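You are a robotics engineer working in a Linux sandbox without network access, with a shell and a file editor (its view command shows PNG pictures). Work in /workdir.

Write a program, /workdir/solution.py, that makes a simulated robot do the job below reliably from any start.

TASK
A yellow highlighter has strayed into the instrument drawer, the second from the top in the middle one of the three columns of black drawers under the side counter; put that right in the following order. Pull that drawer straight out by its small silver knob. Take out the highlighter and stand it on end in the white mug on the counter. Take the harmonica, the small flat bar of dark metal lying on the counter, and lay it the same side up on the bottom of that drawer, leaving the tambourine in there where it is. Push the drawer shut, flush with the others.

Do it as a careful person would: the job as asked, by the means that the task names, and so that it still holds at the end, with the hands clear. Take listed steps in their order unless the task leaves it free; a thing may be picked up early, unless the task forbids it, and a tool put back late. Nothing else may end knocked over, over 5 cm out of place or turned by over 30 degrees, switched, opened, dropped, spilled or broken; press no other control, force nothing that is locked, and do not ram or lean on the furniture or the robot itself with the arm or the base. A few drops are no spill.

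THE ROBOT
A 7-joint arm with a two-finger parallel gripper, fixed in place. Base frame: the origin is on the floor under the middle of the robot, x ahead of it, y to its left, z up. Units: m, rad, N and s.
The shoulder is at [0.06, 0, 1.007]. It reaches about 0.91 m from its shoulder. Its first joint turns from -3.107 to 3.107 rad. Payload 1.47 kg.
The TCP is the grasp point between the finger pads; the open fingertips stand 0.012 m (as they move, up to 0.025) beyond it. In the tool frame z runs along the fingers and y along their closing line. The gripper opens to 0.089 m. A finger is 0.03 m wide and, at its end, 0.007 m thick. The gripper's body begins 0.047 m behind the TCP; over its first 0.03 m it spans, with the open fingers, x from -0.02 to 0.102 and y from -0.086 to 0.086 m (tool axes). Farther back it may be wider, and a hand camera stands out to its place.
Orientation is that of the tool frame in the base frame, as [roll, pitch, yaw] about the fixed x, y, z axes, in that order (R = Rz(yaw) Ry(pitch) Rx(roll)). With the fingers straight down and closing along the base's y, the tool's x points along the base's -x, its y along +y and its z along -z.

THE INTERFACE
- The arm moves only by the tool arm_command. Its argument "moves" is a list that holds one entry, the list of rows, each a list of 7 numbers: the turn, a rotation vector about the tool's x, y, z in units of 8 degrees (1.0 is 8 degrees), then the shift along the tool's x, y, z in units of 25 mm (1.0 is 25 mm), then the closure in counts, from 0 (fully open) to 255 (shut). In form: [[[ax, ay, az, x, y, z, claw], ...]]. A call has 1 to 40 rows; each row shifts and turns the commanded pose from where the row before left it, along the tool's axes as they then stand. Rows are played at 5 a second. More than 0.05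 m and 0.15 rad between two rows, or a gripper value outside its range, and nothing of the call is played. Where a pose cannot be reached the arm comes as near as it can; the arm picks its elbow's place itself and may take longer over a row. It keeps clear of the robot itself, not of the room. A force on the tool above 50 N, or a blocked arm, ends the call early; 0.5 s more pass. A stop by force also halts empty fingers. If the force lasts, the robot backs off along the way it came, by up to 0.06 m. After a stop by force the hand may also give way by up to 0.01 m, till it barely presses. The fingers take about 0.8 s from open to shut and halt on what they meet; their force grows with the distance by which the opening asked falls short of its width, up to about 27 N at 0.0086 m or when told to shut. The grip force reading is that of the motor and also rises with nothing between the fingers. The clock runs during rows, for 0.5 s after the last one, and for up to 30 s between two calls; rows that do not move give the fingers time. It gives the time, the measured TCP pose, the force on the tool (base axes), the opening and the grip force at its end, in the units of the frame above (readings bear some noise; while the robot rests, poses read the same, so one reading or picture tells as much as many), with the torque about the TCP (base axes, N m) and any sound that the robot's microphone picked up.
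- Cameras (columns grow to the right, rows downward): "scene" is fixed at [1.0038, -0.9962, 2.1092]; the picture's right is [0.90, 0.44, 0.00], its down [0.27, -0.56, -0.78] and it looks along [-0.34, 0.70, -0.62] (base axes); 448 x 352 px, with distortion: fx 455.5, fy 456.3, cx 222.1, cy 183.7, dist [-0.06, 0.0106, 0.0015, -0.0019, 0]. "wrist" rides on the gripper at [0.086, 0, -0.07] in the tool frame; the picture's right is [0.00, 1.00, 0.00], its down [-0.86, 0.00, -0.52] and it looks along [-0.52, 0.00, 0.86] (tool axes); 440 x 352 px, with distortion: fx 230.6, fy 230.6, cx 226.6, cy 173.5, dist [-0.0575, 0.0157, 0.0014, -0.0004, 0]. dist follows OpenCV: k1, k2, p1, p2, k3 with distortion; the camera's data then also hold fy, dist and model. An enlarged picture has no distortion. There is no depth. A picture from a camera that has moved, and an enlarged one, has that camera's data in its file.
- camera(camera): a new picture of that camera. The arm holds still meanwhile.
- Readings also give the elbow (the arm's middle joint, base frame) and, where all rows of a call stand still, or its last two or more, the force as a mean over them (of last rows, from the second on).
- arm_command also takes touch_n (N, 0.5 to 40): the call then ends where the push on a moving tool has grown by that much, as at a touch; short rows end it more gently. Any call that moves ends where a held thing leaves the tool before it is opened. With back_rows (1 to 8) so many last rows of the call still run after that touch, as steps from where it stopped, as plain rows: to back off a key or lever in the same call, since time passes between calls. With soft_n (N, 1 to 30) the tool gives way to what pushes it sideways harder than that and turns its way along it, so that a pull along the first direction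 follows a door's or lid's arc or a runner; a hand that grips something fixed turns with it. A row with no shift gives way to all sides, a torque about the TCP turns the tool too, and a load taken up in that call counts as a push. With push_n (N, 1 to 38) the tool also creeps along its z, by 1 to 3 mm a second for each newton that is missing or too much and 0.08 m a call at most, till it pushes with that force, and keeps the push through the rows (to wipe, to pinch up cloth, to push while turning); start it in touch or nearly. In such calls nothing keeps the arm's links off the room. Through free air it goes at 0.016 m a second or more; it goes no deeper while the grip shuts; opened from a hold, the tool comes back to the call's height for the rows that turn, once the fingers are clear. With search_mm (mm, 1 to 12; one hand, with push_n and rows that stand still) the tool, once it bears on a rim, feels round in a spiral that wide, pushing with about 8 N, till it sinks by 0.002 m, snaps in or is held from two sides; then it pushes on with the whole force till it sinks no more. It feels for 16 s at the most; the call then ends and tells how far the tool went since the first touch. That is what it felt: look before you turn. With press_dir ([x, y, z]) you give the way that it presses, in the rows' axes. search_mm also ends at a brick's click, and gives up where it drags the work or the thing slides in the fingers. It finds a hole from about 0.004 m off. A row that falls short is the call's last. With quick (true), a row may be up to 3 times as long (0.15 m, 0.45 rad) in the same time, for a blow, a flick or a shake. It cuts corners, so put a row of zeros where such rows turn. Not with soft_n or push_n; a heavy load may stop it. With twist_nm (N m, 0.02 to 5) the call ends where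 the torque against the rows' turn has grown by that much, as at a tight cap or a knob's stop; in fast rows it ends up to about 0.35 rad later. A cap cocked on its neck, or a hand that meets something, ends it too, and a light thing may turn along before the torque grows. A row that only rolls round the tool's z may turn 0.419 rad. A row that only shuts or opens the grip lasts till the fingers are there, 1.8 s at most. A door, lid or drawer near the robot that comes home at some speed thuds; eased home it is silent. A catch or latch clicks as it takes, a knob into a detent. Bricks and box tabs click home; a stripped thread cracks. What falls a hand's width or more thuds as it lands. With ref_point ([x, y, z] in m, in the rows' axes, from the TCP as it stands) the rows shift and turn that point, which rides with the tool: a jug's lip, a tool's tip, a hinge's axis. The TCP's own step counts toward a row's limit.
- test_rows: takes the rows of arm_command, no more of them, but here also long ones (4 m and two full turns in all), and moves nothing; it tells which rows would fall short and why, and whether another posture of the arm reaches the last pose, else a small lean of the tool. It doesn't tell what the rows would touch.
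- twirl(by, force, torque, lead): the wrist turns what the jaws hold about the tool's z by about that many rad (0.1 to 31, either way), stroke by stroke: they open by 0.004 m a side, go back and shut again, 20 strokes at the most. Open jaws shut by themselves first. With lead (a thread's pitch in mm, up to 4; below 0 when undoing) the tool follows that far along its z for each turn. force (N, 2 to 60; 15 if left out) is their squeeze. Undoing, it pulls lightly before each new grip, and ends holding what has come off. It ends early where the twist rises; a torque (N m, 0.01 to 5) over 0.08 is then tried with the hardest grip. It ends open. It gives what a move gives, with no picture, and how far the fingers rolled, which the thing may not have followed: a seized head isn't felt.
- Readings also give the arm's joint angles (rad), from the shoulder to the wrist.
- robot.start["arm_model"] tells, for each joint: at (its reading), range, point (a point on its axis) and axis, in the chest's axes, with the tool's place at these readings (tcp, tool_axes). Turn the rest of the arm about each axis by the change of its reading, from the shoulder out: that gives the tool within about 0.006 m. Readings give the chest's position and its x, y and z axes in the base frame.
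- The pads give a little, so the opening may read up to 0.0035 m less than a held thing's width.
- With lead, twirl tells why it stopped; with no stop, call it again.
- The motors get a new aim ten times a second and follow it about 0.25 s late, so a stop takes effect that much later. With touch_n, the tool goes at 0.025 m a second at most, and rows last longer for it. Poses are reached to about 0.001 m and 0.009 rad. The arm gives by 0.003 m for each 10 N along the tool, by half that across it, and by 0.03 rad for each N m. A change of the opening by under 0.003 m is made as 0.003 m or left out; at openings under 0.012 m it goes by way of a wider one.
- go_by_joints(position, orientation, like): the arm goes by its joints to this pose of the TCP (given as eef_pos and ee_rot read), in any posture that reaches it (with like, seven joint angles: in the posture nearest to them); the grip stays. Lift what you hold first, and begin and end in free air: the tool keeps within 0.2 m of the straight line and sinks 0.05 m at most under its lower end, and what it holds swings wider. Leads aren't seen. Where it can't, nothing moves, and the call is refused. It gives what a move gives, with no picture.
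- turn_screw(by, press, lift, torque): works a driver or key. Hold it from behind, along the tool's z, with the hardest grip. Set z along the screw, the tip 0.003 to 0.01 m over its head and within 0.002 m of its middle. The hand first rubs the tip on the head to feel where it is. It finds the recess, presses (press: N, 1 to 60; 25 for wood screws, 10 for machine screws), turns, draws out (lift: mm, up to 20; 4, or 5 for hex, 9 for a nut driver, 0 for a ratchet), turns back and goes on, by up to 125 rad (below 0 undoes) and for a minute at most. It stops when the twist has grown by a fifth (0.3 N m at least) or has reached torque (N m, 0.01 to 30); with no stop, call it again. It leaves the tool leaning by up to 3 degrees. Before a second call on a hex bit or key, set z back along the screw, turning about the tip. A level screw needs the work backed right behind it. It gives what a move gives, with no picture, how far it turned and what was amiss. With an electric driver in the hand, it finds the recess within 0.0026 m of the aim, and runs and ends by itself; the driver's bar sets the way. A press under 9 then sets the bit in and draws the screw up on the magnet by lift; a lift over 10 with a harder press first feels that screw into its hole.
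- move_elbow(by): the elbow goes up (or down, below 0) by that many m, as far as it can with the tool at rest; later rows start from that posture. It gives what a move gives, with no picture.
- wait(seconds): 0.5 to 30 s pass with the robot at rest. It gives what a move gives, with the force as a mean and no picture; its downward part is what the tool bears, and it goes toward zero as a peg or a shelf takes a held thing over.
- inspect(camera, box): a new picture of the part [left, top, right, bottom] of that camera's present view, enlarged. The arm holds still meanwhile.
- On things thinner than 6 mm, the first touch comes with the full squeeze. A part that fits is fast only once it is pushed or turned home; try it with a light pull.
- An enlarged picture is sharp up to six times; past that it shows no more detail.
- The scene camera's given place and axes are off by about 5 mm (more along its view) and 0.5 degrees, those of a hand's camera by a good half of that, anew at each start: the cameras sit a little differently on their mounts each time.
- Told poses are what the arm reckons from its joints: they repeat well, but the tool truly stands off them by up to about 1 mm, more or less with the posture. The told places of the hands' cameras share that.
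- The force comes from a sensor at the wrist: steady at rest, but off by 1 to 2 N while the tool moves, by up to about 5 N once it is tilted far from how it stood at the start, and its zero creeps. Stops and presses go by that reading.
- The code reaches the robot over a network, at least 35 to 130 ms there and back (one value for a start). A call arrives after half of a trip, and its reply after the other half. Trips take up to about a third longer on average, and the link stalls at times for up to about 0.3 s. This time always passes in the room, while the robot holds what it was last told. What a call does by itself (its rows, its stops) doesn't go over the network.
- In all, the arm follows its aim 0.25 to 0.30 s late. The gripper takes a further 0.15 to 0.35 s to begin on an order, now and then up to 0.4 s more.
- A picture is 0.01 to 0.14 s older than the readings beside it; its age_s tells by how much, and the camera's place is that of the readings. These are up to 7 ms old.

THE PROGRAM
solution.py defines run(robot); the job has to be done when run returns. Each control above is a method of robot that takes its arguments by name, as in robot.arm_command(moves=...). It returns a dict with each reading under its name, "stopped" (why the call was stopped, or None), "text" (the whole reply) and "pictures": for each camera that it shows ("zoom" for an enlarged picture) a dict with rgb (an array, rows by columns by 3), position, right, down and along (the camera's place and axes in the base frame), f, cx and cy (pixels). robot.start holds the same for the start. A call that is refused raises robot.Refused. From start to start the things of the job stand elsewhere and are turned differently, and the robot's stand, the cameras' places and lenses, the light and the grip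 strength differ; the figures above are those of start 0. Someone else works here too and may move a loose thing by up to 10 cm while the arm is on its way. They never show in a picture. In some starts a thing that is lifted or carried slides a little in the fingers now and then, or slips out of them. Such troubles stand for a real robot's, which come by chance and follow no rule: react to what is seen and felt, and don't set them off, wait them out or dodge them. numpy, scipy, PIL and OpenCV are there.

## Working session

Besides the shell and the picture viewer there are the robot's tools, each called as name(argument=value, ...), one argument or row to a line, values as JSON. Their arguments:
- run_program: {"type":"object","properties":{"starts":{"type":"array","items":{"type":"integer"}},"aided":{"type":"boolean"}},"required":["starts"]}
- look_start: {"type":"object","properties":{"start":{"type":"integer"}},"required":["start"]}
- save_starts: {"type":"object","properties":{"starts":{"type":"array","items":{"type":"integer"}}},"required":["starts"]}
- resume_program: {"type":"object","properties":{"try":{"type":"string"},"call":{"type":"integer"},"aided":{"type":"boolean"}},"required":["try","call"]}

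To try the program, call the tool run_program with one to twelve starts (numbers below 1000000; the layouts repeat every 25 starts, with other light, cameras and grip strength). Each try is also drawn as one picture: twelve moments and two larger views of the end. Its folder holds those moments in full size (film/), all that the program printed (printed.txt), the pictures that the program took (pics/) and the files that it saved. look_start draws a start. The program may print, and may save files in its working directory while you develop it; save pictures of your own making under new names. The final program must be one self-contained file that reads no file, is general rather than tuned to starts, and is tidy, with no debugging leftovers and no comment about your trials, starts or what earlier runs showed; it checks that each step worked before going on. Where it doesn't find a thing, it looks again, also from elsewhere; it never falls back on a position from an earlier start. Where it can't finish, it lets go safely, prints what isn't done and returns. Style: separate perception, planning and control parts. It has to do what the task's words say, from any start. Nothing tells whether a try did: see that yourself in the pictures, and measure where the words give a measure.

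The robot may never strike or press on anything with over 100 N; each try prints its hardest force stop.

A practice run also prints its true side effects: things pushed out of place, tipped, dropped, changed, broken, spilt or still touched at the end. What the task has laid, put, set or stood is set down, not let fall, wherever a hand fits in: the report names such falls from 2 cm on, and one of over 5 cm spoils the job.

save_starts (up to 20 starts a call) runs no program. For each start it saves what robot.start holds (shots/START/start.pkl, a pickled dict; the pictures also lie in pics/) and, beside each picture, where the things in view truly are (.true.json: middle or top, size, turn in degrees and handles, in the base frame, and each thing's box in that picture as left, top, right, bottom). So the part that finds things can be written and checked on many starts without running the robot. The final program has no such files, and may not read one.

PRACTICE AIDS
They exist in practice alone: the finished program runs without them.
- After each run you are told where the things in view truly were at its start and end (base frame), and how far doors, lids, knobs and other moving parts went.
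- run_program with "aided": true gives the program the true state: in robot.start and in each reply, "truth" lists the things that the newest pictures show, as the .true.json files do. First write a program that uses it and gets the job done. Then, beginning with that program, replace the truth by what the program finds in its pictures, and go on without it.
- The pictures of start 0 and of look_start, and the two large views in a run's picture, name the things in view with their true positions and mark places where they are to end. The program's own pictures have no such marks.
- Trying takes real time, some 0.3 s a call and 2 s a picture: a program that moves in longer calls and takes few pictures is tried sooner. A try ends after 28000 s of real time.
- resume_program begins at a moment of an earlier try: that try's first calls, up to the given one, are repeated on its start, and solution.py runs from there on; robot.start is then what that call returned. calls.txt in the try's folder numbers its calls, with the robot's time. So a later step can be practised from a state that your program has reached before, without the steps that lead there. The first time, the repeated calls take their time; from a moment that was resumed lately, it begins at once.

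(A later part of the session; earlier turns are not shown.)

```bash
cd /workdir; sed -n 400,775p src/p2_plan.py
```

```text
        costs = np.zeros(len(postures))
        for row in itertools.count(1):
            live = np.flatnonzero((row <= counts) & np.isfinite(costs))
            if not len(live):
                return postures, costs
            share, aims = row / counts[live, None], starts[live]
            aims[:, :3, 3] += share * shifts[live]
            aims[:, :3, :3] = Rotation.from_rotvec(share * turns[live]).as_matrix() @ aims[:, :3, :3]
            moved, reached = self.kinematics.solve(aims, postures[live], 8)
            room, strain = spare(moved), self.strain(moved)
            good = (reached & (np.abs(moved - postures[live]).max(1) < 0.4) & (room > 0)
                    & (strain < np.maximum(10, self.strain(postures[live]))))
            cost = strain + 2 * np.maximum(0, 1 - room / 0.03) ** 2
            costs[live] = np.where(good, np.maximum(costs[live], cost), np.inf)
            postures[live] = moved

    def follow_chain(self, postures, chains, setting):
        """The cost of going on from each posture through its chain, with the hand's room left out."""
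        postures, costs = np.array(np.atleast_2d(postures)), np.zeros(len(np.atleast_2d(postures)))
        chains = np.broadcast_to(chains, (len(postures), *np.shape(chains)[-3:]))
        for corner in range(chains.shape[1]):
            live = np.isfinite(costs)
            if live.any():
                postures[live], cost = self.follow(postures[live], chains[live, corner],
                                                   lambda moved: self.arm_room(moved, setting))
                costs[live] = np.maximum(costs[live], cost)
        return costs

    def postures_for(self, chain, setting, near, count=60):
        """Postures to begin a chain of straight moves in, as (cost, posture), the best first."""
        seeds = np.vstack([near, self.seeds(chain[0], count)])
        postures, reached = self.kinematics.solve(chain[0], seeds)
        postures = postures[reached]
        if not len(postures):
            return []
        costs = self.follow_chain(postures, chain, setting) + 0.15 * np.linalg.norm(postures - near, axis=1)
        return [(costs[i], postures[i]) for i in np.argsort(costs) if costs[i] < 10]

    def wrist_fits(self, tools, setting):
        """A quick test for each pose of the tool: the wrist is in reach and clear of the room."""
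        tools = np.asarray(tools)
        wrists = tools[:, :3, 3] - self.WRIST_BACK * tools[:, :3, 2]
        offsets = wrists - apply(self.kinematics.root, self.kinematics.points[1])
        along = np.einsum("na,na->n", offsets, tools[:, :3, 2])
        across = np.sqrt(np.maximum(0, (offsets ** 2).sum(1) - along ** 2))
        return ((np.hypot(along, across - self.WRIST_OFFSET) < self.ARM_STRETCH)
                & (setting.room.distance(wrists) > 0.046 + self.LINK_MARGIN))

    def hand_fits(self, ways, setting):
        """The ways in which the hand touches nothing, the tight ones made dearer, the best first.

        The room at the sides is judged a little higher up, where the ground does not count.
        """
        if not ways:
            return []
        corners = np.array([way.chain for way in ways]).reshape(-1, 4, 4)
        good = self.wrist_fits(corners, setting)
        good[good] = self.hand_room(corners[good], setting) > 0
        fitting = []
        for way in itertools.compress(ways, good.reshape(len(ways), -1).all(1)):
            poses = np.array(way.chain[:1] + [between for start, end in zip(way.chain, way.chain[1:])
                                              for between in poses_between(start, end, 0.012, 0.1)])
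            raised = pose(Z * (0.012 + self.LOAD_MARGIN * bool(setting.load))) @ poses
            beside = self.hand_room(raised, setting, self.LOAD_MARGIN).min()
            if beside > 0 and self.hand_room(poses, setting).min() > 0:
                tightness = 3 * max(0, 1 - beside / 0.012) ** 2
                fitting.append(replace(way, cost=way.cost + tightness))
        return sorted(fitting, key=lambda way: way.cost)

    def choices(self, ways, setting, near, wanted=None, enough=10):
        """(way, posture to begin it in) for the wanted ways that the arm can go, the best first."""
        found, count = [], 0
        for way in itertools.islice(filter(wanted, self.hand_fits(ways, setting)), 150):
            postures = self.postures_for(way.chain, setting, near)[:6]
            found += [(way.cost + cost, way, posture) for cost, posture in postures]
            count += bool(postures)
            if count >= enough or (found and way.cost > min(cost for cost, _, _ in found)):
                break
        return [(way, posture) for _, way, posture in sorted(found, key=lambda entry: entry[0])]

    def transit_spare(self, start, goals, setting):
        """The room that postures have to spare on a route; less is asked for near its two ends."""
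        arm = self.kinematics
        ends = np.concatenate([arm.tcp(start), goals])
        marks = np.array([(0, 0, 0), (0.09, 0, -0.08), (0, 0, -0.15)])
        end_marks = marks @ ends[:, :3, :3].transpose(0, 2, 1) + ends[:, None, :3, 3]
        floors = np.zeros(len(ends))
        floors[0] = min(0, self.room(start, setting)[0]) - 0.001

        def spare(postures):
            tools = arm.tcp(postures)
            now = marks @ tools[:, :3, :3].transpose(0, 2, 1) + tools[:, None, :3, 3]
            away = np.linalg.norm(now[:, None] - end_marks, axis=-1).max(2)
            needed = np.minimum(self.TRANSIT_MARGIN, (floors + 0.15 * away).min(1))
            return self.room(postures, setting) - needed

        return spare

    def route(self, start, choices, setting, transit, places=()):
        """Clear straight moves to the beginning of one of the chosen ways, as (way, poses), or None.

        The setting holds for the way, transit for getting there. The tool passes near the places,
        if some are given. The search grows a tree of stops, and heads for a way from each new one.
        """
        chains = np.array([way.chain for way, _ in choices])
        goals = np.array([posture for _, posture in choices])
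        spare = self.transit_spare(start, chains[:, 0], transit)
        fresh = [Stop(start, [], 0.0, pick) for pick in range(len(choices))]
        tree, best, least = [], None, np.inf
        for number in range(self.ROUTE_ROUNDS):
            tree += fresh
            if last := [stop for stop in fresh if len(stop.poses) >= len(places)]:
                picks = [stop.pick for stop in last]
                for end in self.move_on(last, chains[picks, 0], spare, chains[picks], setting):
                    if end.cost + choices[end.pick][0].cost < least:
                        best, least = (choices[end.pick][0], end.poses), end.cost + choices[end.pick][0].cost
            if least < choices[0][0].cost + 1.5 + 0.4 * number:
                break
            merits = np.array([stop.cost + 0.6 * np.linalg.norm(goals[stop.pick] - stop.posture)
                               + 0.03 * stop.shoots - 1.5 * min(len(stop.poses), len(places)) for stop in tree])
            odds = np.exp((merits.min() - merits) / 0.4)
            parents = [tree[i] for i in self.random.choice(len(tree), 80, p=odds / odds.sum())]
            looseness = self.random.uniform(0.2, min(1.4, 0.4 + 0.2 * number), len(parents))
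            fresh = self.move_on(parents, self.next_stops(parents, goals, places, looseness), spare)
        return best

    def next_stops(self, stops, goals, places, looseness):
        """A random pose to go to from each stop: part of the way to its goal, in the open or at a place."""
        noise, looseness = self.random.normal, looseness[:, None]
        postures = np.array([stop.posture for stop in stops])
        left = np.array([len(places) - len(stop.poses) for stop in stops])
        pace = self.random.uniform(0.1, 0.7, looseness.shape) / np.maximum(1, left[:, None])
        pace = np.minimum(1, pace * np.exp(noise(0, 0.6 * looseness, postures.shape)))
        targets = self.kinematics.tcp(postures + pace * (goals[[stop.pick for stop in stops]] - postures)
                                      + noise(0, 0.35 * looseness, postures.shape))
        pull = self.random.uniform(0, looseness).clip(0, 1)
        spots = targets[:, :3, 3] + pull * (self.random.uniform(*OPEN_SPACE, (len(stops), 3)) - targets[:, :3, 3])
        for index in np.flatnonzero(left > 0):
            spots[index] = places[-left[index]] + noise(0, 0.02 * looseness[index], 3)
        targets[:, :3, 3] = spots
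        return targets

    def move_on(self, stops, targets, spare, chains=None, setting=None):
        """The new stops that clear moves to the targets lead to; with chains, those must go on from there."""
        postures = np.array([stop.posture for stop in stops])
        moved, costs = self.follow(postures, targets, spare)
        costs = 0.4 * costs + 0.1 * np.linalg.norm(moved - postures, axis=1)
        clear = np.isfinite(costs)
        if chains is not None and clear.any():
            costs[clear] += self.follow_chain(moved[clear], chains[clear], setting)
        for stop in stops:
            stop.shoots += 1
        return [Stop(posture, stop.poses + [target], stop.cost + cost, stop.pick)
                for stop, target, posture, cost in zip(stops, targets, moved, costs) if cost < np.inf]

    def still_clear(self, posture, poses, way, setting, transit):
        """Whether the rest of a route, and the way after it, can be gone from this posture."""
        spare = self.transit_spare(posture, np.array(way.chain[:1]), transit)
        for target in poses:
            posture, cost = self.follow(posture, target, lambda moved: spare(moved) + 0.005)
            if cost[0] == np.inf:
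                return False
        return self.follow_chain(posture, way.chain, setting)[0] < np.inf

    def onward(self, posture, ways, setting):
        """The best of the ways that begin close by and can be gone from this posture, or None."""
        here = self.kinematics.tcp(posture)[0]
        close = []
        for way in ways:
            distance, angle = gap_between(here, way.chain[0])
            if distance < 0.03 and angle < 0.3:
                close.append(replace(way, cost=way.cost + 30 * distance + 5 * angle))
        return next((way for way in self.hand_fits(close, setting)
                     if self.follow_chain(posture, way.chain, setting)[0] < np.inf), None)


@dataclass(frozen=True)
class Surface:
    """A level place where bars lie."""
    area: tuple  # two opposite corners
    ground: float
    looks: tuple  # where to view it from, as the arguments of look_ways
    lay_area: tuple
    lay_turns: int  # how many headings a bar may be laid in
    lay_from: float  # the height that a bar is lowered from


COUNTER = Surface(FREE_COUNTER, COUNTER_Z,
                  (((0.14, 0.27, 0.9), 0.2, 0.7, 0.38), ((0.14, 0.25, 0.9), -0.8, 0.7, 0.36),
                   ((0.16, 0.3, 0.9), -0.3, 0.35, 0.36), ((0.2, 0.38, 0.9), 0.7, 0.6, 0.36),
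                   ((0.08, 0.15, 0.9), -1.4, 0.6, 0.33), ((0.27, 0.22, 0.9), -0.3, 0.9, 0.38)),
                  ((0.06, 0.18), (0.165, 0.45)), 8, 0.06)
DRAWER = Surface(((-0.2, -0.165), (0.08, 0.165)), DRAWER_FLOOR_Z,
                 (((-0.085, 0.05, 0.504), 0, 0.4, 0.33), ((-0.085, 0.05, 0.504), np.pi, 0.08, 0.33),
                  ((0.0, 0.05, 0.504), 0, 0.6, 0.3), ((-0.1, -0.08, 0.504), -1.5, 0.3, 0.3),
                  ((-0.1, 0.08, 0.504), 1.5, 0.3, 0.3)),
                 ((-0.17, -0.135), (-0.02, 0.135)), 4, 0.15)


def surface_under(tool):
    return COUNTER if tool[2, 3] > COUNTER_Z and tool[0, 3] > -0.1 else DRAWER


def carry_places(start, end):
    """Places on the way between drawer and counter that keep a load over one of the two."""
    if start[2, 3] < COUNTER_Z < end[2, 3]:
        return np.array([(-0.14, 0.11, 0.78), (-0.14, 0.14, 0.95), (-0.07, 0.17, 1.1)])
    if end[2, 3] < COUNTER_Z < start[2, 3]:
        return np.array([(-0.05, 0.17, 1.0), (-0.12, 0.14, 0.96), (-0.12, 0.11, 0.8)])
    return ()


def front_ways():
    """Poses in the open from which the hand camera sees the grid of knobs."""
    return [Way([pose((x, y, 0.9), hand_axes(0, lean))], 10 * np.hypot(x + 0.25, y - 0.02) + 3 * abs(lean - 0.5))
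            for x, y, lean in itertools.product((-0.25, -0.2), (0.02, -0.06, 0.1), (0.5, 0.3))]


def look_ways(target, heading, slant, distance):
    """Poses from which the hand camera sees a target above the fingers, best from the given side.

    The slant is the angle of the line of sight from straight down.
    """
    sight = unit((-0.37, 0, 0.93))
    ways = []
    for swing, tilt, stretch in itertools.product((0, -0.25, 0.25, -0.5, 0.5, -0.9, 0.9),
                                                  (0, -0.15, 0.15, 0.3, 0.5), (1, 0.85, 1.2)):
        axes = hand_axes(heading + swing, slant + tilt - np.arctan2(-sight[0], sight[2]))
        place = target - axes @ (HAND_CAMERA + sight * distance * stretch)
        ways.append(Way([pose(place, axes)], 2 * abs(swing) + 3 * abs(tilt) + 3 * abs(stretch - 1)))
    return ways


KNOB_APPROACHES = tuple(itertools.product((0, -0.27, 0.27), (0.55, 0.7, 0.85, 1.0, 1.2, 1.4)))


def knob_ways(knob, travel, approaches):
    """Ways to take the knob from its sides and slide it along x: before, on, slid, off.

    Their detail is the approach, which is the fingers' heading and lean.
    """
    ways = []
    for heading, lean in approaches:
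        axes = hand_axes(heading, lean)
        grasp = pose(knob - axes[:, 2] * 0.013 + axes[:, 0] * 0.003, axes)
        slid, back = shifted(grasp, X * travel), -axes[:, 2] * 0.06
        ways.append(Way([shifted(grasp, back), grasp, slid, shifted(slid, back)],
                        abs(lean - 0.8) + 2 * abs(heading), (heading, lean)))
    return ways


def grasp_ways(bar, skew, holds):
    """Ways down to a lying bar, to take it by its sides; their detail is its frame in the tool frame.

    A hold is (lean, place, cost): the fingers lean along the bar, and the pads take it so far from its
    middle, both away from the camera. A hand that comes askew turns the bar square as it shuts.
    """
    ways = []
    for heading, twist, (lean, along, cost) in itertools.product((bar.yaw, bar.yaw + np.pi), {-skew, skew}, holds):
        pinch, ahead = bar.centre + level(heading) * along, level(heading + twist)
        rise = 0.0015 + fingertip_reach(bar.size[1]) * np.cos(lean) + PAD_HALF_WIDTH * abs(np.sin(lean))
        rise -= bar.size[2] / 2
        grasp = pose(pinch + rise * (Z - ahead * np.tan(lean)), hand_axes(heading + twist, lean))
        square = Bar(pinch - ahead * along, bar.yaw + twist, bar.size)
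        ways.append(Way([shifted(grasp, -grasp[:3, 2] * 0.07 + Z * 0.01), grasp], cost,
                        np.linalg.inv(grasp) @ square.frame))
    return ways


# Holds on a bar's middle, best upright; and on the highlighter's end, leaning toward its other end.
MIDDLE_HOLDS = [(lean, along, 2.5 * abs(lean) + 50 * abs(along))
                for lean in np.linspace(-1, 1, 11) for along in (0, -0.015, 0.015, -0.03, 0.03)]
END_HOLDS = [(side * lean, side * (inset - HIGHLIGHTER_SIZE[0] / 2),
              3 * abs(lean - 0.15) + 60 * (inset - 0.016) + (side > 0))
             for side in (-1, 1) for lean in (0.05, 0.1, 0.15, 0.2) for inset in (0.016, 0.02)]
GRASP_STYLES = ((0, 0.02), (0, 0.01), (0.35, 0.032), (0.6, 0.047), (0.8, 0.06))  # (skew, play of the fingers)


def mug_ways(mug, held):
    """Ways to stand the held highlighter in the mug: a look at it, over it, and nearly down in it.

    Their detail is the tool's pose when the highlighter stands.
    """
    if held[:3, 0] @ held[:3, 3] < 0:
        held = held @ pose((0, 0, 0), turn(Z, np.pi))  # so that its x points to the free end
    centre = mug.foot + Z * (MUG_FLOOR + HIGHLIGHTER_SIZE[0] / 2)
    ways = []
    for heading in np.radians(np.arange(-120, 61, 12)):
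        stand = pose(centre, np.column_stack([-Z, level(heading - np.pi / 2), -level(heading)])) @ np.linalg.inv(held)
        over = shifted(stand, Z * (MUG_HEIGHT - MUG_FLOOR + 0.022))
        camera_below = stand[2, 0] < 0
        for (lean, back), short in itertools.product(((0.65, 0.04), (0.8, 0.07)), (0.003, 0.009, 0.015)):
            axes = hand_axes(heading, lean) if camera_below else hand_axes(heading + np.pi, 0.4 - lean)
            look = pose(mug.foot + Z * (over[2, 3] - COUNTER_Z) - level(heading) * back, axes)
            ways.append(Way([look, over, shifted(stand, Z * short)],
                            0.2 * abs(heading + 0.3) + (lean - 0.65) + 300 * (short - 0.003), stand))
    return ways


def lay_ways(load, surface):
    """Ways to lay a held bar down, best near the middle of a surface; their detail is the lying bar."""
    size, middle = load.kind.size, np.mean(surface.lay_area, axis=0)
    ways = []
    for x, y, yaw in grid(*spots_in(surface.lay_area, 0.015), np.arange(0, 1, 1 / surface.lay_turns) * 2 * np.pi):
        bar = Bar(np.array([x, y, surface.ground + size[2] / 2]), yaw, size)
        lay = bar.frame @ np.linalg.inv(load.held)
        ways.append(Way([shifted(lay, Z * surface.lay_from), shifted(lay, Z * 0.003)],
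                        2 * abs(x - middle[0]) + 0.5 * abs(y - middle[1]), bar))
    return ways


def press_ways(bar):
    """Ways down onto a bar's top with the edge of the shut fingertips."""
    ways = []
    for heading, lean, along in itertools.product(np.radians(np.arange(-100, 101, 20)),
                                                  (-0.9, -0.6, -0.3, 0.3, 0.6, 0.9), (0, -0.035, 0.035)):
        axes = hand_axes(heading + np.pi * (lean < 0), lean)
        edge = (np.sign(lean) * PAD_HALF_WIDTH, 0, fingertip_reach(0))
        press = pose(apply(bar.frame, (along, 0, bar.size[2] / 2)) - axes @ edge, axes)
        ways.append(Way([shifted(press, Z * 0.04), press], 0.3 * abs(lean) + 30 * abs(along)))
    return ways


def clear_slides(bar, room):
    """Clear tracks for sliding a bar over the counter, straight or sideways first; the shortest first.

    A track is the bar's shift at its bend and at its end.
    """
    rim = apply(bar.frame, grid(np.linspace(-0.5, 0.5, 7), (-0.5, 0.5), [0.5]) * bar.size)
    needed = min(0.01, room.distance(rim).min() - 0.002)
    tracks = []
    for end in grid(*spots_in(SLIDING_ROOM, 0.03), [bar.centre[2]]) - bar.centre:
        for bend in (end / 2, end * Y):
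            shifts = np.vstack([np.linspace(0, bend, 12), np.linspace(bend, end, 12)])
            if room.distance(rim + shifts[:, None]).min() > needed:
                tracks.append((bend, end))
                break
    return sorted(tracks, key=lambda track: np.linalg.norm(track[1]))


class Errand:
    """A bar that is to go somewhere. Tells which holds on it serve for that, and where it offers one."""

    def __init__(self, planner, world, kind, holds, final_ways):
        self.planner, self.world, self.kind, self.holds, self.final_ways = planner, world, kind, holds, final_ways
        self.verdicts = {}

    def can_go(self, ways, setting, wanted=None):
        return bool(self.planner.choices(ways, setting, np.zeros(7), wanted, enough=1))

    def serves(self, grasp):
        """Whether the bar can be brought to its goal after this way of taking it."""
        key = (grasp.detail.round(3) + 0.0).tobytes()
        if key not in self.verdicts:
            load = Load(self.kind, grasp.detail)
            self.verdicts[key] = self.can_go(self.final_ways(load), self.world.setting_for(load))
        return self.verdicts[key]

    def offers_hold(self, bar):
        """Whether the bar can be taken in a way that serves once it lies like this."""
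        setting = Setting(self.world.solids(), self.kind.size[1] + 0.04)
        return self.can_go(grasp_ways(bar, 0, self.holds), setting, self.serves)

    def drag_ways(self, bar, setting):
        """Ways to draw the bar under the shut fingertips to where it offers a hold: over, on, bend, end, off."""
        presses = [way for way in self.planner.hand_fits(press_ways(bar), setting) if self.can_go([way], setting)]
        tracks = (track for track in clear_slides(bar, setting.room)
                  if self.offers_hold(replace(bar, centre=bar.centre + track[1])))
        return [Way(press.chain + [shifted(press.chain[1], shift) for shift in (bend, end, end + Z * 0.04)],
                    press.cost + 10 * np.linalg.norm(end))
                for bend, end in itertools.islice(tracks, 16) for press in presses[:30]]
```

```bash
cd /workdir; cat src/p3_control.py; cat dev/hooks.py dev/x7.py dev/x6.py dev/x5.py
```

```text
# ======================================================================================
# Control
# ======================================================================================

class Arm:
    """Moves the arm and reads its senses, all in the cabinet frame."""

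    TURN_UNIT, SHIFT_UNIT, ROWS_PER_CALL = np.radians(8), 0.025, 40
    EMPTY = 0.007  # shut fingers that are closer than this hold nothing

    def __init__(self, robot):
        self.robot = robot
        self.kinematics = Kinematics(robot.start)
        self.reading = robot.start
        self.claw = 0
        self.load = None

    @property
    def base(self):
        return self.kinematics.base

    @property
    def tool(self):
        axes = Rotation.from_euler("xyz", self.reading["ee_rot"]).as_matrix()
        return self.base @ pose(self.reading["eef_pos"], axes)

    @property
    def posture(self):
        return np.array(self.reading["joint angles"])

    @property
    def force(self):
        return self.base[:3, :3] @ self.reading["force"]

    @property
    def opening(self):
        return self.reading["width"]

    def play(self, rows, **options):
        """Plays rows; tells why the arm stopped early, if it did. Raises Slip where the load is lost."""
        for first in range(0, len(rows), self.ROWS_PER_CALL):
            part = [[float(value) for value in row] for row in rows[first:first + self.ROWS_PER_CALL]]
            self.reading = self.robot.arm_command(moves=[part], **options)
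            trace(self, self.reading)  #DEV
            stopped = self.reading["stopped"]
            if stopped and self.load and self.opening < self.load.kind.size[1] - 0.003:
                self.reading = self.robot.wait(seconds=1)
            if self.load and self.opening < self.EMPTY:
                kind, self.load = self.load.kind, None
                raise Slip(f"the {kind.name} slipped from the fingers")
            if stopped:
                return stopped
        return None

    def glide(self, *targets, step=0.025, swing=0.1, **options):
        """Moves the tool straight through the targets; tells why it stopped early, if it did."""
        rows, here = [], self.tool
        for target in targets:
            for there in poses_between(here, target, step, swing):
                change = np.linalg.inv(here) @ there
                rotation = Rotation.from_matrix(change[:3, :3]).as_rotvec()
                rows.append([*rotation / self.TURN_UNIT, *change[:3, 3] / self.SHIFT_UNIT, self.claw])
                here = there
        return self.play(rows, **options)

    def feel(self, target, touch, step=0.005):
        """Moves slowly toward a target; tells whether something stopped the tool twice at one place."""
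        last = None
        for _ in range(6):
            if not self.glide(target, step=step, touch_n=touch):
                return False
            if last is not None and gap_between(last, self.tool)[0] < 0.002:
                break
            last, step = self.tool, min(step, 0.0015)
        return True

    def set_opening(self, opening):
        claw = int(round(255 * np.clip(1 - opening / FULL_OPENING, 0, 1)))
        if claw != self.claw:
            self.claw = claw
            self.play([[0, 0, 0, 0, 0, 0, claw]])

    def grip(self, width):
        """Shuts the fingers; tells whether they hold something of this width."""
        self.set_opening(0)
        return abs(self.opening - width) < 0.0045

    def release(self):
        width, self.load = self.opening, None
        self.set_opening(width + RELEASE_PLAY)


class Eyes:
    """Takes pictures with the hand camera and turns them into views."""

    def __init__(self, arm):
        self.arm = arm
        self.picture = arm.robot.start["pictures"]["wrist"]
        self.mount = np.linalg.inv(arm.tool) @ self.camera_pose(self.picture)
        self.offset = np.zeros(3)

    @staticmethod
    def camera_pose(picture):
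        return pose(picture["position"], np.column_stack([picture["right"], picture["down"], picture["along"]]))

    def snap(self):
        reply = self.arm.robot.camera(camera="wrist")
        keep(self.arm, reply, self)  #DEV
        self.picture = reply["pictures"]["wrist"]

    def look(self):
        self.snap()
        return self.view()

    def view(self, picture=None):
        """The newest picture in the cabinet frame, with the fingers and their load left out."""
        tool = self.arm.tool
        view = View(picture or self.picture, self.arm.base, tool[:3, :3] @ self.offset)
        parts = np.split(finger_balls(self.arm.opening), 2) + ([self.arm.load.balls()] if self.arm.load else [])
        for balls in parts:
            view.hide_balls(np.column_stack([apply(tool, balls[:, :3]), balls[:, 3] + 0.002]))
        return view

    def hand_view(self):
        """The newest picture in the tool frame."""
        return View(self.picture, self.mount @ np.linalg.inv(self.camera_pose(self.picture)), self.offset)

    def zoom(self, point, reach):
        """An enlarged view that reaches so far round a point."""
        view = self.view()
        middle, half = view.pixels(point), np.array([1.25, 1]) * reach / view.pixel_size(point)
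        box = (*np.clip(middle - half, 0, view.size - 20), *np.clip(middle + half, 20, view.size))
        reply = self.arm.robot.inspect(camera="wrist", box=[int(side) for side in box])
        keep(self.arm, reply, self)  #DEV
        return self.view(reply["pictures"]["zoom"])

    def calibrate(self):
        """Finds where the camera truly sits from the newest picture, which shows wide-open fingers."""
        self.offset = self.offset + camera_offset([self.hand_view()])


class Pilot:
    """Takes the arm along planned routes, and plans again where it strays from one."""

    def __init__(self, arm, world):
        self.arm, self.world = arm, world
        self.planner = Planner(arm.kinematics)

    def setting(self):
        return Setting(self.world.solids(), self.arm.opening, self.arm.load)

    def choices(self, ways, setting, **options):
        return self.planner.choices(ways, setting, self.arm.posture, **options)

    def reach(self, ways, setting=None, transit=None, **options):
        """Goes to the beginning of the best of some ways and gives that way; None if it gets to none.

        The setting holds on the way itself, transit for getting there; both default to how things are.
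        """
        setting = setting or self.setting()
        return self.go(self.choices(ways, setting, **options), setting, transit)

    def go(self, choices, setting, transit=None):
        log('go', len(choices), sys._getframe(1).f_code.co_name, sys._getframe(2).f_code.co_name)  #DEV
        if not choices:
            return None
        arm, planner = self.arm, self.planner
        transit = transit or self.setting()
        wary = replace(transit, room=transit.room + self.world.counter_room())
        if planner.room(np.array([arm.posture, choices[0][1]]), wary).min() > 0.005:
            transit = wary
        places = carry_places(arm.tool, choices[0][0].chain[0]) if arm.load else ()
        for _ in range(6):
            route = len(places) and planner.route(arm.posture, choices, setting, transit, places)
            route, places = route or planner.route(arm.posture, choices, setting, transit), ()
            log(' route', route and (len(route[1]), round(route[0].cost, 2)), 'cpu', round(time.process_time(), 1))  #DEV
            if not route:
                break
            way, poses = route
            while not arm.glide(poses.pop(0)) and planner.still_clear(arm.posture, poses, way, setting, transit):
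                if not poses:
                    return way
        return None

    def onward(self, ways, setting):
        return self.planner.onward(self.arm.posture, ways, setting)


import pickle, time, sys, traceback
np.set_printoptions(precision=4, suppress=True, linewidth=220)
SHOTS = []
TRUTH = {}
LOG = open('log.txt', 'w', buffering=1)
def log(*a): print(*a, file=LOG)
def things(o):
    return {x['name']: x for x in o.get('truth', None) or []}
def see(o):
    for n, t in things(o).items():
        if n in ('mug', 'harmonica', 'highlighter', 'highlighter cap', 'tambourine'):
            if n in TRUTH and np.linalg.norm(np.subtract(TRUTH[n]['centre'], t['centre'])) > 0.003 and 'B' in TRUTH: log('TRUTH', n, apply(TRUTH['B'], t['centre']), t['tilt'])
            TRUTH[n] = t
def trace(arm, o):
    T = arm.tool
    log('   t=%.1f' % o['clock'], 'p', T[:3, 3], 'z', T[:3, 2].round(2), 'F', arm.force.round(1), 'w', o['width'], o['grip_force'], 'q', np.round(o['joint angles'], 2), o['stopped'] or '', [l for l in o['text'].split('\n') if 'sound' in l or 'heard' in l] or '')
def true_base(o):
    dr = things(o)['centre second drawer']; k = np.array(dr['handles'][0]); a = -unit(dr['axis']); k = k + a * dr['now']
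    return np.linalg.inv(pose([k[0], k[1], 0], np.column_stack([a, np.cross(Z, a), Z])))
def keep(arm, o, eyes):
    f = sys._getframe(2); names = []
    while f and len(names) < 2:
        if f.f_code.co_name not in ('look', 'snap', 'views_of'): names.append(f.f_code.co_name)
        f = f.f_back
    tag = names[0] + ('_z' if 'zoom' in o['pictures'] else ''); see(o); log('  shot', len(SHOTS), tag)
    SHOTS.append(dict(tag=tag, pic=list(o['pictures'].values())[0], base=arm.base.copy(), tool=arm.tool, offset=eyes.offset, load=arm.load and (arm.load.kind.name, arm.load.held), reading={k: v for k, v in arm.reading.items() if k not in ('pictures', 'truth')}, truth=o.get('truth')))
def mark(scout, what):
    arm, w = scout.arm, scout.world; B = arm.base; dy = np.arctan2(B[1, 0], B[0, 0])
    if 'B' not in TRUTH: return
    per = lambda a, p: round(float((np.degrees(a) + p / 2) % p - p / 2), 1)
    try:
        if what in ('coarse', 'fine'):
            E = B @ np.linalg.inv(TRUTH['B']); log('ERR', what, (E[:2, 3] * 1000).round(1), per(np.arctan2(E[1, 0], E[0, 0]), 360), 'offset', (scout.eyes.offset * 1000).round(1))
        elif what == 'mug':
            t = TRUTH['mug']; y = np.radians(t['yaw']) + dy; log('ERR mug', ((w.mug.foot - apply(B, t['centre']) + 0.019 * level(y))[:2] * 1000).round(1), per(w.mug.handle_yaw - y, 360))
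        elif what == 'harmonica':
            t = TRUTH[what]; b = w.bars[HARMONICA]; log('ERR harmonica', ((b.centre - apply(B, t['centre'])) * 1000).round(1), per(b.yaw - np.radians(t['yaw']) - dy, 180))
        else:
            a, c = (apply(B, TRUTH[n]['centre']) for n in ('highlighter', 'highlighter cap')); u = unit(c - a)
            F = w.bars[HIGHLIGHTER].frame if what == 'highlighter' else arm.tool @ arm.load.held
            log('ERR', what, ((F[:3, 3] - a - u * 0.0078) * 1000).round(1), np.degrees(np.arccos(F[:3, 0] @ u)).round(1))
    except KeyError: pass
real_run = run
def run(robot):
    if things(robot.start): TRUTH['B'] = true_base(robot.start); see(robot.start)
    try: real_run(robot)
    finally: pickle.dump(SHOTS, open('shots.pkl', 'wb')); log('cpu', time.process_time())
ONCE = set()
def once(k):
    if k in ONCE: return False
    ONCE.add(k); log('INJECT', k); return True
_gtb = Job.go_to_bar
def go_to_bar(self, kind, holds, wanted=None):
    if wanted and once(kind.name): return None
    return _gtb(self, kind, holds, wanted)
Job.go_to_bar = go_to_bar
RNG = np.random.default_rng(int(time.time()))
ONCE = set()
def once(k):
    if k in ONCE: return False
    ONCE.add(k); log('INJECT', k); return True
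def fake_move(p):
    for _ in range(200):
        q = p + level(RNG.uniform(0, 7)) * RNG.uniform(0.05, 0.1)
        if 0.03 < q[0] < 0.26 and 0.12 < q[1] < 0.42: return q
    return p
_open = Job.open_the_drawer
def open_the_drawer(self):
    _open(self); w = self.world
    w.mug = Mug(fake_move(w.mug.foot), w.mug.handle_yaw + 0.4)
    b = w.bars[HARMONICA]; w.bars[HARMONICA] = Bar(fake_move(b.centre), b.yaw + 0.4, b.size); log('INJECT moved', w.mug, w.bars[HARMONICA])
Job.open_the_drawer = open_the_drawer
_glide = Arm.glide
def glide(self, *targets, **o):
    if self.load and self.load.kind is HIGHLIGHTER and once('slip'):
        _glide(self, shifted(self.tool, Z * 0.025), step=0.012)
        self.robot.arm_command(moves=[[[0, 0, 0, 0, 0, 0, 170]]]); self.reading = self.robot.arm_command(moves=[[[0, 0, 0, 0, 0, 0, 170], [0, 0, 0, 0, 0, -1, 170], [0, 0, 0, 0, 0, 0, 255]]])
    return _glide(self, *targets, **o)
Arm.glide = glide
_lower = Job.lower
def lower(self, target):
    arm = self.arm
    if 'B' in TRUTH and arm.load.kind is HARMONICA:
        self.scout.eyes.snap(); t = TRUTH['harmonica']; F = arm.tool @ arm.load.held
        log('HELDH', ((apply(arm.base, t['centre']) - F[:3, 3]) * 1000).round(1), t['tilt'])
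    return _lower(self, target)
Job.lower = lower
```

```bash
cd /workdir; cat src/p4_job.py
```

```text
# ======================================================================================
# The job
# ======================================================================================

class Scout:
    """Moves the camera about until it has found a thing, and enters that in the world."""

    def __init__(self, arm, pilot, world):
        self.arm, self.pilot, self.world = arm, pilot, world
        self.eyes = Eyes(arm)
        self.looks = {surface: deque(surface.looks) for surface in (COUNTER, DRAWER)}

    def find_the_cabinet(self):
        """Places the robot before the cabinet: roughly from where it stands, then from close by."""
        arm = self.arm
        arm.kinematics.place_base(np.linalg.inv(self.first_sight_of_cabinet()))
        mark(self, 'coarse')  #DEV
        arm.set_opening(FULL_OPENING)
        ways = front_ways()
        for _ in range(4):
            rough = self.pilot.setting()
            rough.room = rough.room.padded(0.025)
            way = self.pilot.reach(ways, rough, rough)
            if way is None:
                break
            self.eyes.snap()
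            self.eyes.calibrate()
            cabinet = find_cabinet([self.eyes.view()], arm.base[:3, 3])
            if cabinet is not None:
                arm.kinematics.place_base(np.linalg.inv(cabinet) @ arm.base)
                mark(self, 'fine')  #DEV
                return
            ways = [other for other in ways if gap_between(other.chain[0], way.chain[0])[0] > 0.03]
        raise Trouble("the knobs do not show from before the cabinet")

    def first_sight_of_cabinet(self):
        """The cabinet's frame in the base frame. The hand may draw in and roll to show more of it."""
        arm = self.arm
        views = [View(picture, np.eye(4)) for picture in arm.robot.start["pictures"].values()]
        drawn_in = shifted(arm.tool, -0.06 * unit(arm.tool[:3, 3] * (1, 1, 0)))
        for roll in (0, 0.7, -0.7, 1.4, -1.4, None):
            cabinet = find_cabinet(views[-4:], np.zeros(3))
            if cabinet is not None:
                return cabinet
            if roll is not None:
                arm.glide(drawn_in @ pose((0, 0, 0), turn(Z, roll)), touch_n=8)
                views += [View(arm.robot.camera(camera=name)["pictures"][name], np.eye(4))
                          for name in ("scene", "wrist")]
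        raise Trouble("the drawers are nowhere to be seen")

    def views_of(self, surface):
        """Views of a surface from one side after another, beginning with the side that served last."""
        looks = self.looks[surface]
        for _ in range(len(looks)):
            if self.pilot.reach(look_ways(*looks[0])):
                yield self.eyes.look()
            looks.rotate(-1)

    def find_the_mug(self):
        """Finds the mug and its handle from two sides or more; gives the enlarged views of it."""
        self.world.mug = None
        feet, zooms = [], []
        for view in self.views_of(COUNTER):
            foot, _ = find_mug(view, COUNTER.area)
            zoom = self.eyes.zoom(foot + Z * 0.05, 0.1)
            foot, plainness = find_mug(zoom, around(foot, 0.012))
            log('mug', foot, round(plainness, 2))  #DEV
            if plainness < 0.13:
                continue
            if feet and np.linalg.norm(foot - feet[-1]) > 0.01:
                feet, zooms = [], []
            feet.append(foot)
            zooms.append(zoom)
            if len(feet) > 1:
                foot = np.mean(feet, axis=0)
                handle_yaw, lead = find_handle(zooms, foot)
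                log('handle', round(np.degrees(handle_yaw)), round(lead, 3))  #DEV
                if lead > 0.1 or len(feet) > 3:
                    self.world.mug = Mug(foot, handle_yaw)
                    mark(self, 'mug')  #DEV
                    return zooms
        raise Trouble("the mug is nowhere to be seen")

    def survey_the_counter(self):
        """Finds the mug anew, and the harmonica unless it is in the hand."""
        self.find_the_mug()
        if not (self.arm.load and self.arm.load.kind is HARMONICA):
            self.find_bar_on(COUNTER, HARMONICA)

    def mug_is_there(self):
        """Whether the newest picture shows the mug where it is believed to stand."""
        known = self.world.mug.foot
        foot, plainness = find_mug(self.eyes.view(), around(known, 0.04))
        log('mug there', (foot - known) * 1000, round(plainness, 2))  #DEV
        return plainness > 0.07 and np.linalg.norm(foot - known) < 0.008

    def mug_is_filled(self):
        """Whether the highlighter's top shows over the mug: from here, or else from two sides."""
        self.world.mug_filled = True
        view = self.eyes.look()
        views = [view] if self.mug_is_there() else self.find_the_mug()
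        yellow = min(yellow_over_mug(view, self.world.mug) for view in views)
        log('yellow', round(yellow * 1e6))  #DEV
        self.world.mug_filled = yellow > 6e-5
        return self.world.mug_filled

    def find_the_tambourine(self):
        self.world.tambourine = None
        for view in self.views_of(DRAWER):
            centre, plainness = find_tambourine(view, ((-0.11, -0.08), (0.09, 0.08)))
            log('tambourine', centre, round(plainness, 2))  #DEV
            if plainness > 0.25:
                self.world.tambourine = centre
                return
        raise Trouble("the tambourine does not show in the open drawer")

    def spot(self, kind, view, area, ground):
        """The bar that fits a view best within an area, and how plainly; other things are left out."""
        if ground == COUNTER_Z:
            hulls = [grid(*[np.linspace(*span, 4) for span in spans]) for spans in COUNTER_THINGS]
            hulls += mug_hull(self.world.mug)
        else:
            hulls = [tambourine_hull(self.world.tambourine)]
        for hull in hulls:
            view.hide(hull)
        return kind.find(view, area, ground)

    def find_bar_on(self, surface, kind):
        """The bar as it lies on a surface, or None if it shows from no side."""
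        self.world.bars.pop(kind, None)
        for view in self.views_of(surface):
            bar, _ = self.spot(kind, view, surface.area, surface.ground)
            if bar:
                zoom = self.eyes.zoom(bar.centre, 0.085)
                bar, plainness = self.spot(kind, zoom, around(bar.centre, 0.03), surface.ground)
                log(kind.name, bar, round(plainness, 2))  #DEV
                if plainness > kind.plain + 0.04:
                    self.world.bars[kind] = bar
                    mark(self, kind.name)  #DEV
                    return bar
        return None

    def find_bar(self, kind, likely):
        """Looks for a bar on the surface where it is likely to be, then on the other."""
        bar = self.find_bar_on(likely, kind) or self.find_bar_on(DRAWER if likely is COUNTER else COUNTER, kind)
        if not bar:
            raise Trouble(f"the {kind.name} is nowhere to be seen")
        return bar

    def bar_is_there(self, kind):
        """Whether a new picture shows a bar where it is believed to lie; makes that place more exact."""
        known = self.world.bars.pop(kind)
        bar, plainness = self.spot(kind, self.eyes.look(), around(known.centre, 0.04), known.ground)
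        log('bar there', bar and ((bar.centre - known.centre) * 1000, round(np.degrees(bar.yaw - known.yaw))), round(plainness, 2))  #DEV
        if (plainness < kind.plain or np.linalg.norm(bar.centre - known.centre) > 0.01
                or abs(np.sin(bar.yaw - known.yaw)) > 0.15):
            self.looks[surface_under(self.arm.tool)].rotate(-1)
            return False
        self.world.bars[kind] = replace(bar, yaw=known.yaw + np.arctan(np.tan(bar.yaw - known.yaw)))
        mark(self, kind.name)  #DEV
        return True


class Job:
    """The steps of the task. Each one checks its result, and raises Trouble where it has to give up."""

    TRIES = 6
    KNOB_WIDTH, KNOB_OPENING = 0.016, 0.04
    ARM_GIVE = 0.00015  # sideways, in metres for each newton

    def __init__(self, robot):
        self.arm, self.world = Arm(robot), World()
        self.pilot = Pilot(self.arm, self.world)
        self.scout = Scout(self.arm, self.pilot, self.world)

    # ---- The steps ---------------------------------------------------------------------

    def look_round(self):
        self.scout.find_the_cabinet()
        self.scout.survey_the_counter()
        if HARMONICA not in self.world.bars:
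            raise Trouble("the harmonica does not show on the counter")

    def open_the_drawer(self):
        self.slide_drawer(DRAWER_TRAVEL)
        if self.world.out < DRAWER_TRAVEL - 0.015:
            raise Trouble("the drawer does not come out all the way")
        self.scout.find_the_tambourine()

    def stand_highlighter_in_mug(self):
        errand = self.errand(HIGHLIGHTER, END_HOLDS, lambda load: mug_ways(self.world.mug, load.held))
        for _ in range(self.TRIES):
            try:
                self.pick_up(errand)
                if not self.stand_in_mug():
                    self.lay_out(errand)
            except Slip as slip:
                self.draw_back_after(slip)
            if surface_under(self.arm.tool) is COUNTER and self.scout.mug_is_filled():
                return
        raise Trouble("the highlighter does not get into the mug")

    def lay_harmonica_in_drawer(self):
        errand = self.errand(HARMONICA, MIDDLE_HOLDS, lambda load: lay_ways(load, DRAWER))
        for _ in range(self.TRIES):
            try:
                self.pick_up(errand)
                if not self.lay_down(DRAWER):
                    self.lay_out(errand)
                elif self.scout.find_bar_on(DRAWER, HARMONICA):
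                    return
            except Slip as slip:
                self.draw_back_after(slip)
        raise Trouble("the harmonica does not get into the drawer")

    def shut_the_drawer(self):
        self.world.tambourine = None
        self.world.bars.clear()
        self.slide_drawer(0)
        if self.world.out > 0.004:
            raise Trouble(f"the drawer stops {self.world.out * 1000:.0f} mm short of shut")
        self.pilot.reach(front_ways())

    # ---- The drawer --------------------------------------------------------------------

    def slide_drawer(self, goal):
        """Takes the knob and eases the drawer to its stop, which is so far out."""
        arm, approaches = self.arm, list(KNOB_APPROACHES)
        for _ in range(self.TRIES):
            way = self.face_the_knob(goal, approaches)
            rest = arm.force
            arm.glide(shifted(way.chain[1], -0.015 * way.chain[1][:3, 2]), step=0.012)
            arm.feel(way.chain[1], 5)
            slid = arm.grip(self.KNOB_WIDTH) and self.draw_knob(goal, rest)
            arm.set_opening(self.KNOB_OPENING)
            arm.glide(shifted(arm.tool, -0.06 * arm.tool[:3, 2]), step=0.015)
            if slid:
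                return
        raise Trouble("the fingers get no hold on the knob")

    def face_the_knob(self, goal, approaches):
        """Goes before the knob, from another side if it does not show; gives the way to it as it is seen."""
        world = self.world
        self.arm.set_opening(self.KNOB_OPENING)
        setting = Setting(world.solids(with_drawer=False), self.KNOB_OPENING)
        while way := self.pilot.reach(knob_ways(world.knob, world.out - goal, approaches), setting):
            seen, plainness = find_knob(self.scout.eyes.look(), world.knob)
            log('knob', (seen - world.knob) * 1000, round(plainness, 2), way.detail)  #DEV
            if plainness > 0.3:
                if abs(seen[0] + world.out) > 0.02:
                    world.out = float(np.clip(-seen[0], 0, DRAWER_TRAVEL))
                side = way.chain[0][:3, 1]
                return knob_ways(world.knob + side * (side @ (seen - world.knob)), world.out - goal, [way.detail])[0]
            approaches.remove(way.detail)
        raise Trouble("the knob does not show or is out of reach")

    def draw_knob(self, goal, rest):
        """Slides the held knob to the stop in stages, giving way to sideways pushes; False if it slips."""
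        arm, world = self.arm, self.world
        grasp, out = arm.tool, world.out
        outward = np.sign(goal - DRAWER_TRAVEL / 2)
        near = goal - outward * 0.006
        stages = np.linspace(out, near, 2 + int(abs(near - out) / 0.065))[1:]
        for aim, touch, step in [(stage, 15, 0.005) for stage in stages] + [(goal + outward * 0.008, 5, 0.0007)]:
            place = arm.tool[:3, 3] + self.ARM_GIVE * (arm.force - rest)
            place[0] = grasp[0, 3] + out - aim
            stopped = arm.feel(pose(place, grasp[:3, :3]), touch, step)
            if arm.opening < arm.EMPTY:
                return False
            world.out = out + grasp[0, 3] - arm.tool[0, 3]
            if stopped:
                break
        log('out', world.out, stopped)  #DEV
        return True

    # ---- The bars ----------------------------------------------------------------------

    def errand(self, kind, holds, final_ways):
        return Errand(self.pilot.planner, self.world, kind, holds, final_ways)

    def pick_up(self, errand):
        """Takes a bar by a hold that serves its errand; one that offers none is first brought to a better place."""
        kind = errand.kind
        for _ in range(self.TRIES):
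            if kind not in self.world.bars:
                self.scout.find_bar(kind, surface_under(self.arm.tool))
            if way := self.go_to_bar(kind, errand.holds, errand.serves):
                if self.take(kind, way):
                    return
            elif way := self.go_to_bar(kind, MIDDLE_HOLDS):
                if self.take(kind, way):
                    self.lay_out(errand)
            elif not self.drag_out(errand):
                raise Trouble(f"the hand cannot get at the {kind.name}")
        raise Trouble(f"the fingers get no hold on the {kind.name}")

    def go_to_bar(self, kind, holds, wanted=None):
        """Goes over a bar with the fingers set for it; gives the way down, or None if there is none."""
        for skew, play in GRASP_STYLES:
            setting = Setting(self.world.solids(), kind.size[1] + play)
            choices = self.pilot.choices(grasp_ways(self.world.bars[kind], skew, holds), setting, wanted=wanted)
            if choices:
                self.arm.set_opening(setting.opening)
                if way := self.pilot.go(choices, setting):
                    log('grasp', skew, play, way.detail[:3, 3], way.detail[2, 0].round(2))  #DEV
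                    return way
        return None

    def take(self, kind, way):
        """Goes down a way to a bar, if that still lies there, and lifts it; tells whether that worked."""
        arm, bars = self.arm, self.world.bars
        planned = bars[kind].frame
        if not self.scout.bar_is_there(kind):
            return False
        correction = bars[kind].frame @ np.linalg.inv(planned)
        way = self.pilot.onward([replace(way, chain=[correction @ tool for tool in way.chain])], self.pilot.setting())
        if way is None:
            return False
        del bars[kind]
        above, grasp = way.chain
        opening = arm.opening
        arm.glide(above)
        touched = arm.feel(grasp, 4)
        if gap_between(arm.tool, grasp)[0] < 0.005:
            if touched:
                arm.glide(shifted(arm.tool, Z * 0.0015))
            if arm.grip(kind.size[1]):
                arm.load = Load(kind, way.detail)
            else:
                arm.set_opening(opening)
        arm.glide(above, step=0.012)
        return arm.load is not None

    def lower(self, target):
        """Lowers the load till it rests on something; gives how far above the target that is."""
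        arm = self.arm
        if not arm.feel(shifted(target, Z * 0.008), 3):
            arm.feel(shifted(target, -Z * 0.012), 2.5, 0.0012)
        log('lowered', (arm.tool[:3, 3] - target[:3, 3]) * 1000)  #DEV
        return arm.tool[2, 3] - target[2, 3]

    def stand_in_mug(self):
        """Stands the held highlighter in the mug and lets go; False if it is not held well enough for that."""
        arm, scout, world, load = self.arm, self.scout, self.world, self.arm.load
        for _ in range(self.TRIES):
            if not self.pilot.reach(mug_ways(world.mug, load.held), world.setting_for(load)):
                break
            scout.eyes.snap()
            load.held = find_held_highlighter(scout.eyes.hand_view(), load.held)
            mark(scout, 'held')  #DEV
            if scout.mug_is_there():
                way = self.pilot.onward(mug_ways(world.mug, load.held), world.setting_for(load))
                if way is None:
                    continue
                look, over, _ = way.chain
                arm.glide(look, over, step=0.015)
                if -0.0055 < self.lower(way.detail) < 0.018:  # it rests neither on the counter nor on the rim
                    arm.release()
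                arm.glide(over, look, step=0.012)
                if arm.load is None:
                    return True
            scout.survey_the_counter()
        return False

    def lay_down(self, surface, **options):
        """Lays the load flat on a surface by touch, lets go and lifts the hand; False if it finds no place."""
        arm, load = self.arm, self.arm.load
        for _ in range(3):
            way = self.pilot.reach(lay_ways(load, surface), self.world.setting_for(load), **options)
            if way is None:
                break
            lying = way.detail.frame @ np.linalg.inv(load.held)
            left = self.lower(lying)
            if left < 0.035:
                if left > 0.004:
                    arm.feel(lying, 9, 0.0015)  # it hangs aslant, and this levels it between the pads
                arm.release()
                self.world.bars[load.kind] = way.detail
            arm.glide(way.chain[0])
            if arm.load is None:
                return True
            if surface is DRAWER:
                self.scout.find_the_tambourine()
            else:
                self.scout.survey_the_counter()
        return False

    def lay_out(self, errand):
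        """Lays the load on the counter where it can be taken in a better way."""
        if not self.lay_down(COUNTER, wanted=lambda way: errand.offers_hold(way.detail), enough=4):
            raise Trouble(f"there is no place to lay the {errand.kind.name}")

    def drag_out(self, errand):
        """Draws a bar that the open fingers cannot get round to a freer place; False if there is no way."""
        arm = self.arm
        arm.set_opening(0)
        transit = self.pilot.setting()
        bar = self.world.bars.pop(errand.kind)
        setting = self.pilot.setting()
        way = bar.ground > DRAWER_FLOOR_Z + 0.1 and self.pilot.reach(errand.drag_ways(bar, setting), setting, transit)
        if not way:
            return False
        _, press, bend, end, _ = way.chain
        log('drag', press[:3, 3] - bar.centre, bend[:3, 3] - press[:3, 3], end[:3, 3] - press[:3, 3])  #DEV
        if arm.feel(shifted(press, -Z * 0.008), 3, 0.003) and gap_between(arm.tool, press)[0] < 0.008:
            sink = Z * (arm.tool[2, 3] - press[2, 3] - 0.0015)
            arm.glide(*(shifted(tool, sink) for tool in (press, bend, end)), step=0.006)
        arm.glide(shifted(arm.tool, Z * 0.04), step=0.012)
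        return True

    def draw_back_after(self, slip):
        """Lifts the empty hand off whatever has fallen under it."""
        print(f"Trying again: {slip}.")
        way = self.pilot.onward([Way([self.arm.tool, shifted(self.arm.tool, Z * 0.05)])], self.pilot.setting())
        if way:
            self.arm.glide(way.chain[1], step=0.012)

    def let_go(self):
        """Sets down what the hand still holds, wherever that can be done."""
        arm = self.arm
        for surface in (COUNTER, DRAWER):
            if arm.load:
                with suppress(Trouble):
                    self.lay_down(surface)
        if arm.load and arm.feel(shifted(arm.tool, -Z * 0.4), 3):
            arm.release()
            arm.glide(shifted(arm.tool, Z * 0.05))


def run(robot):
    job = Job(robot)
    steps = (("find the drawers, the mug and the harmonica", job.look_round),
             ("pull the drawer out", job.open_the_drawer),
             ("stand the highlighter in the mug", job.stand_highlighter_in_mug),
             ("lay the harmonica in the drawer", job.lay_harmonica_in_drawer),
             ("push the drawer shut", job.shut_the_drawer))
    for number, (_, step) in enumerate(steps):
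        log('=====', _)  #DEV
        try:
            step()
        except (Trouble, robot.Refused) as trouble:
            with suppress(Trouble, robot.Refused):
                job.let_go()
            print(f"Stopped, as {trouble}. Not done: {'; '.join(name for name, _ in steps[number:])}.")
            return
    print("Done: the highlighter stands in the mug, and the harmonica lies in the shut drawer.")
```

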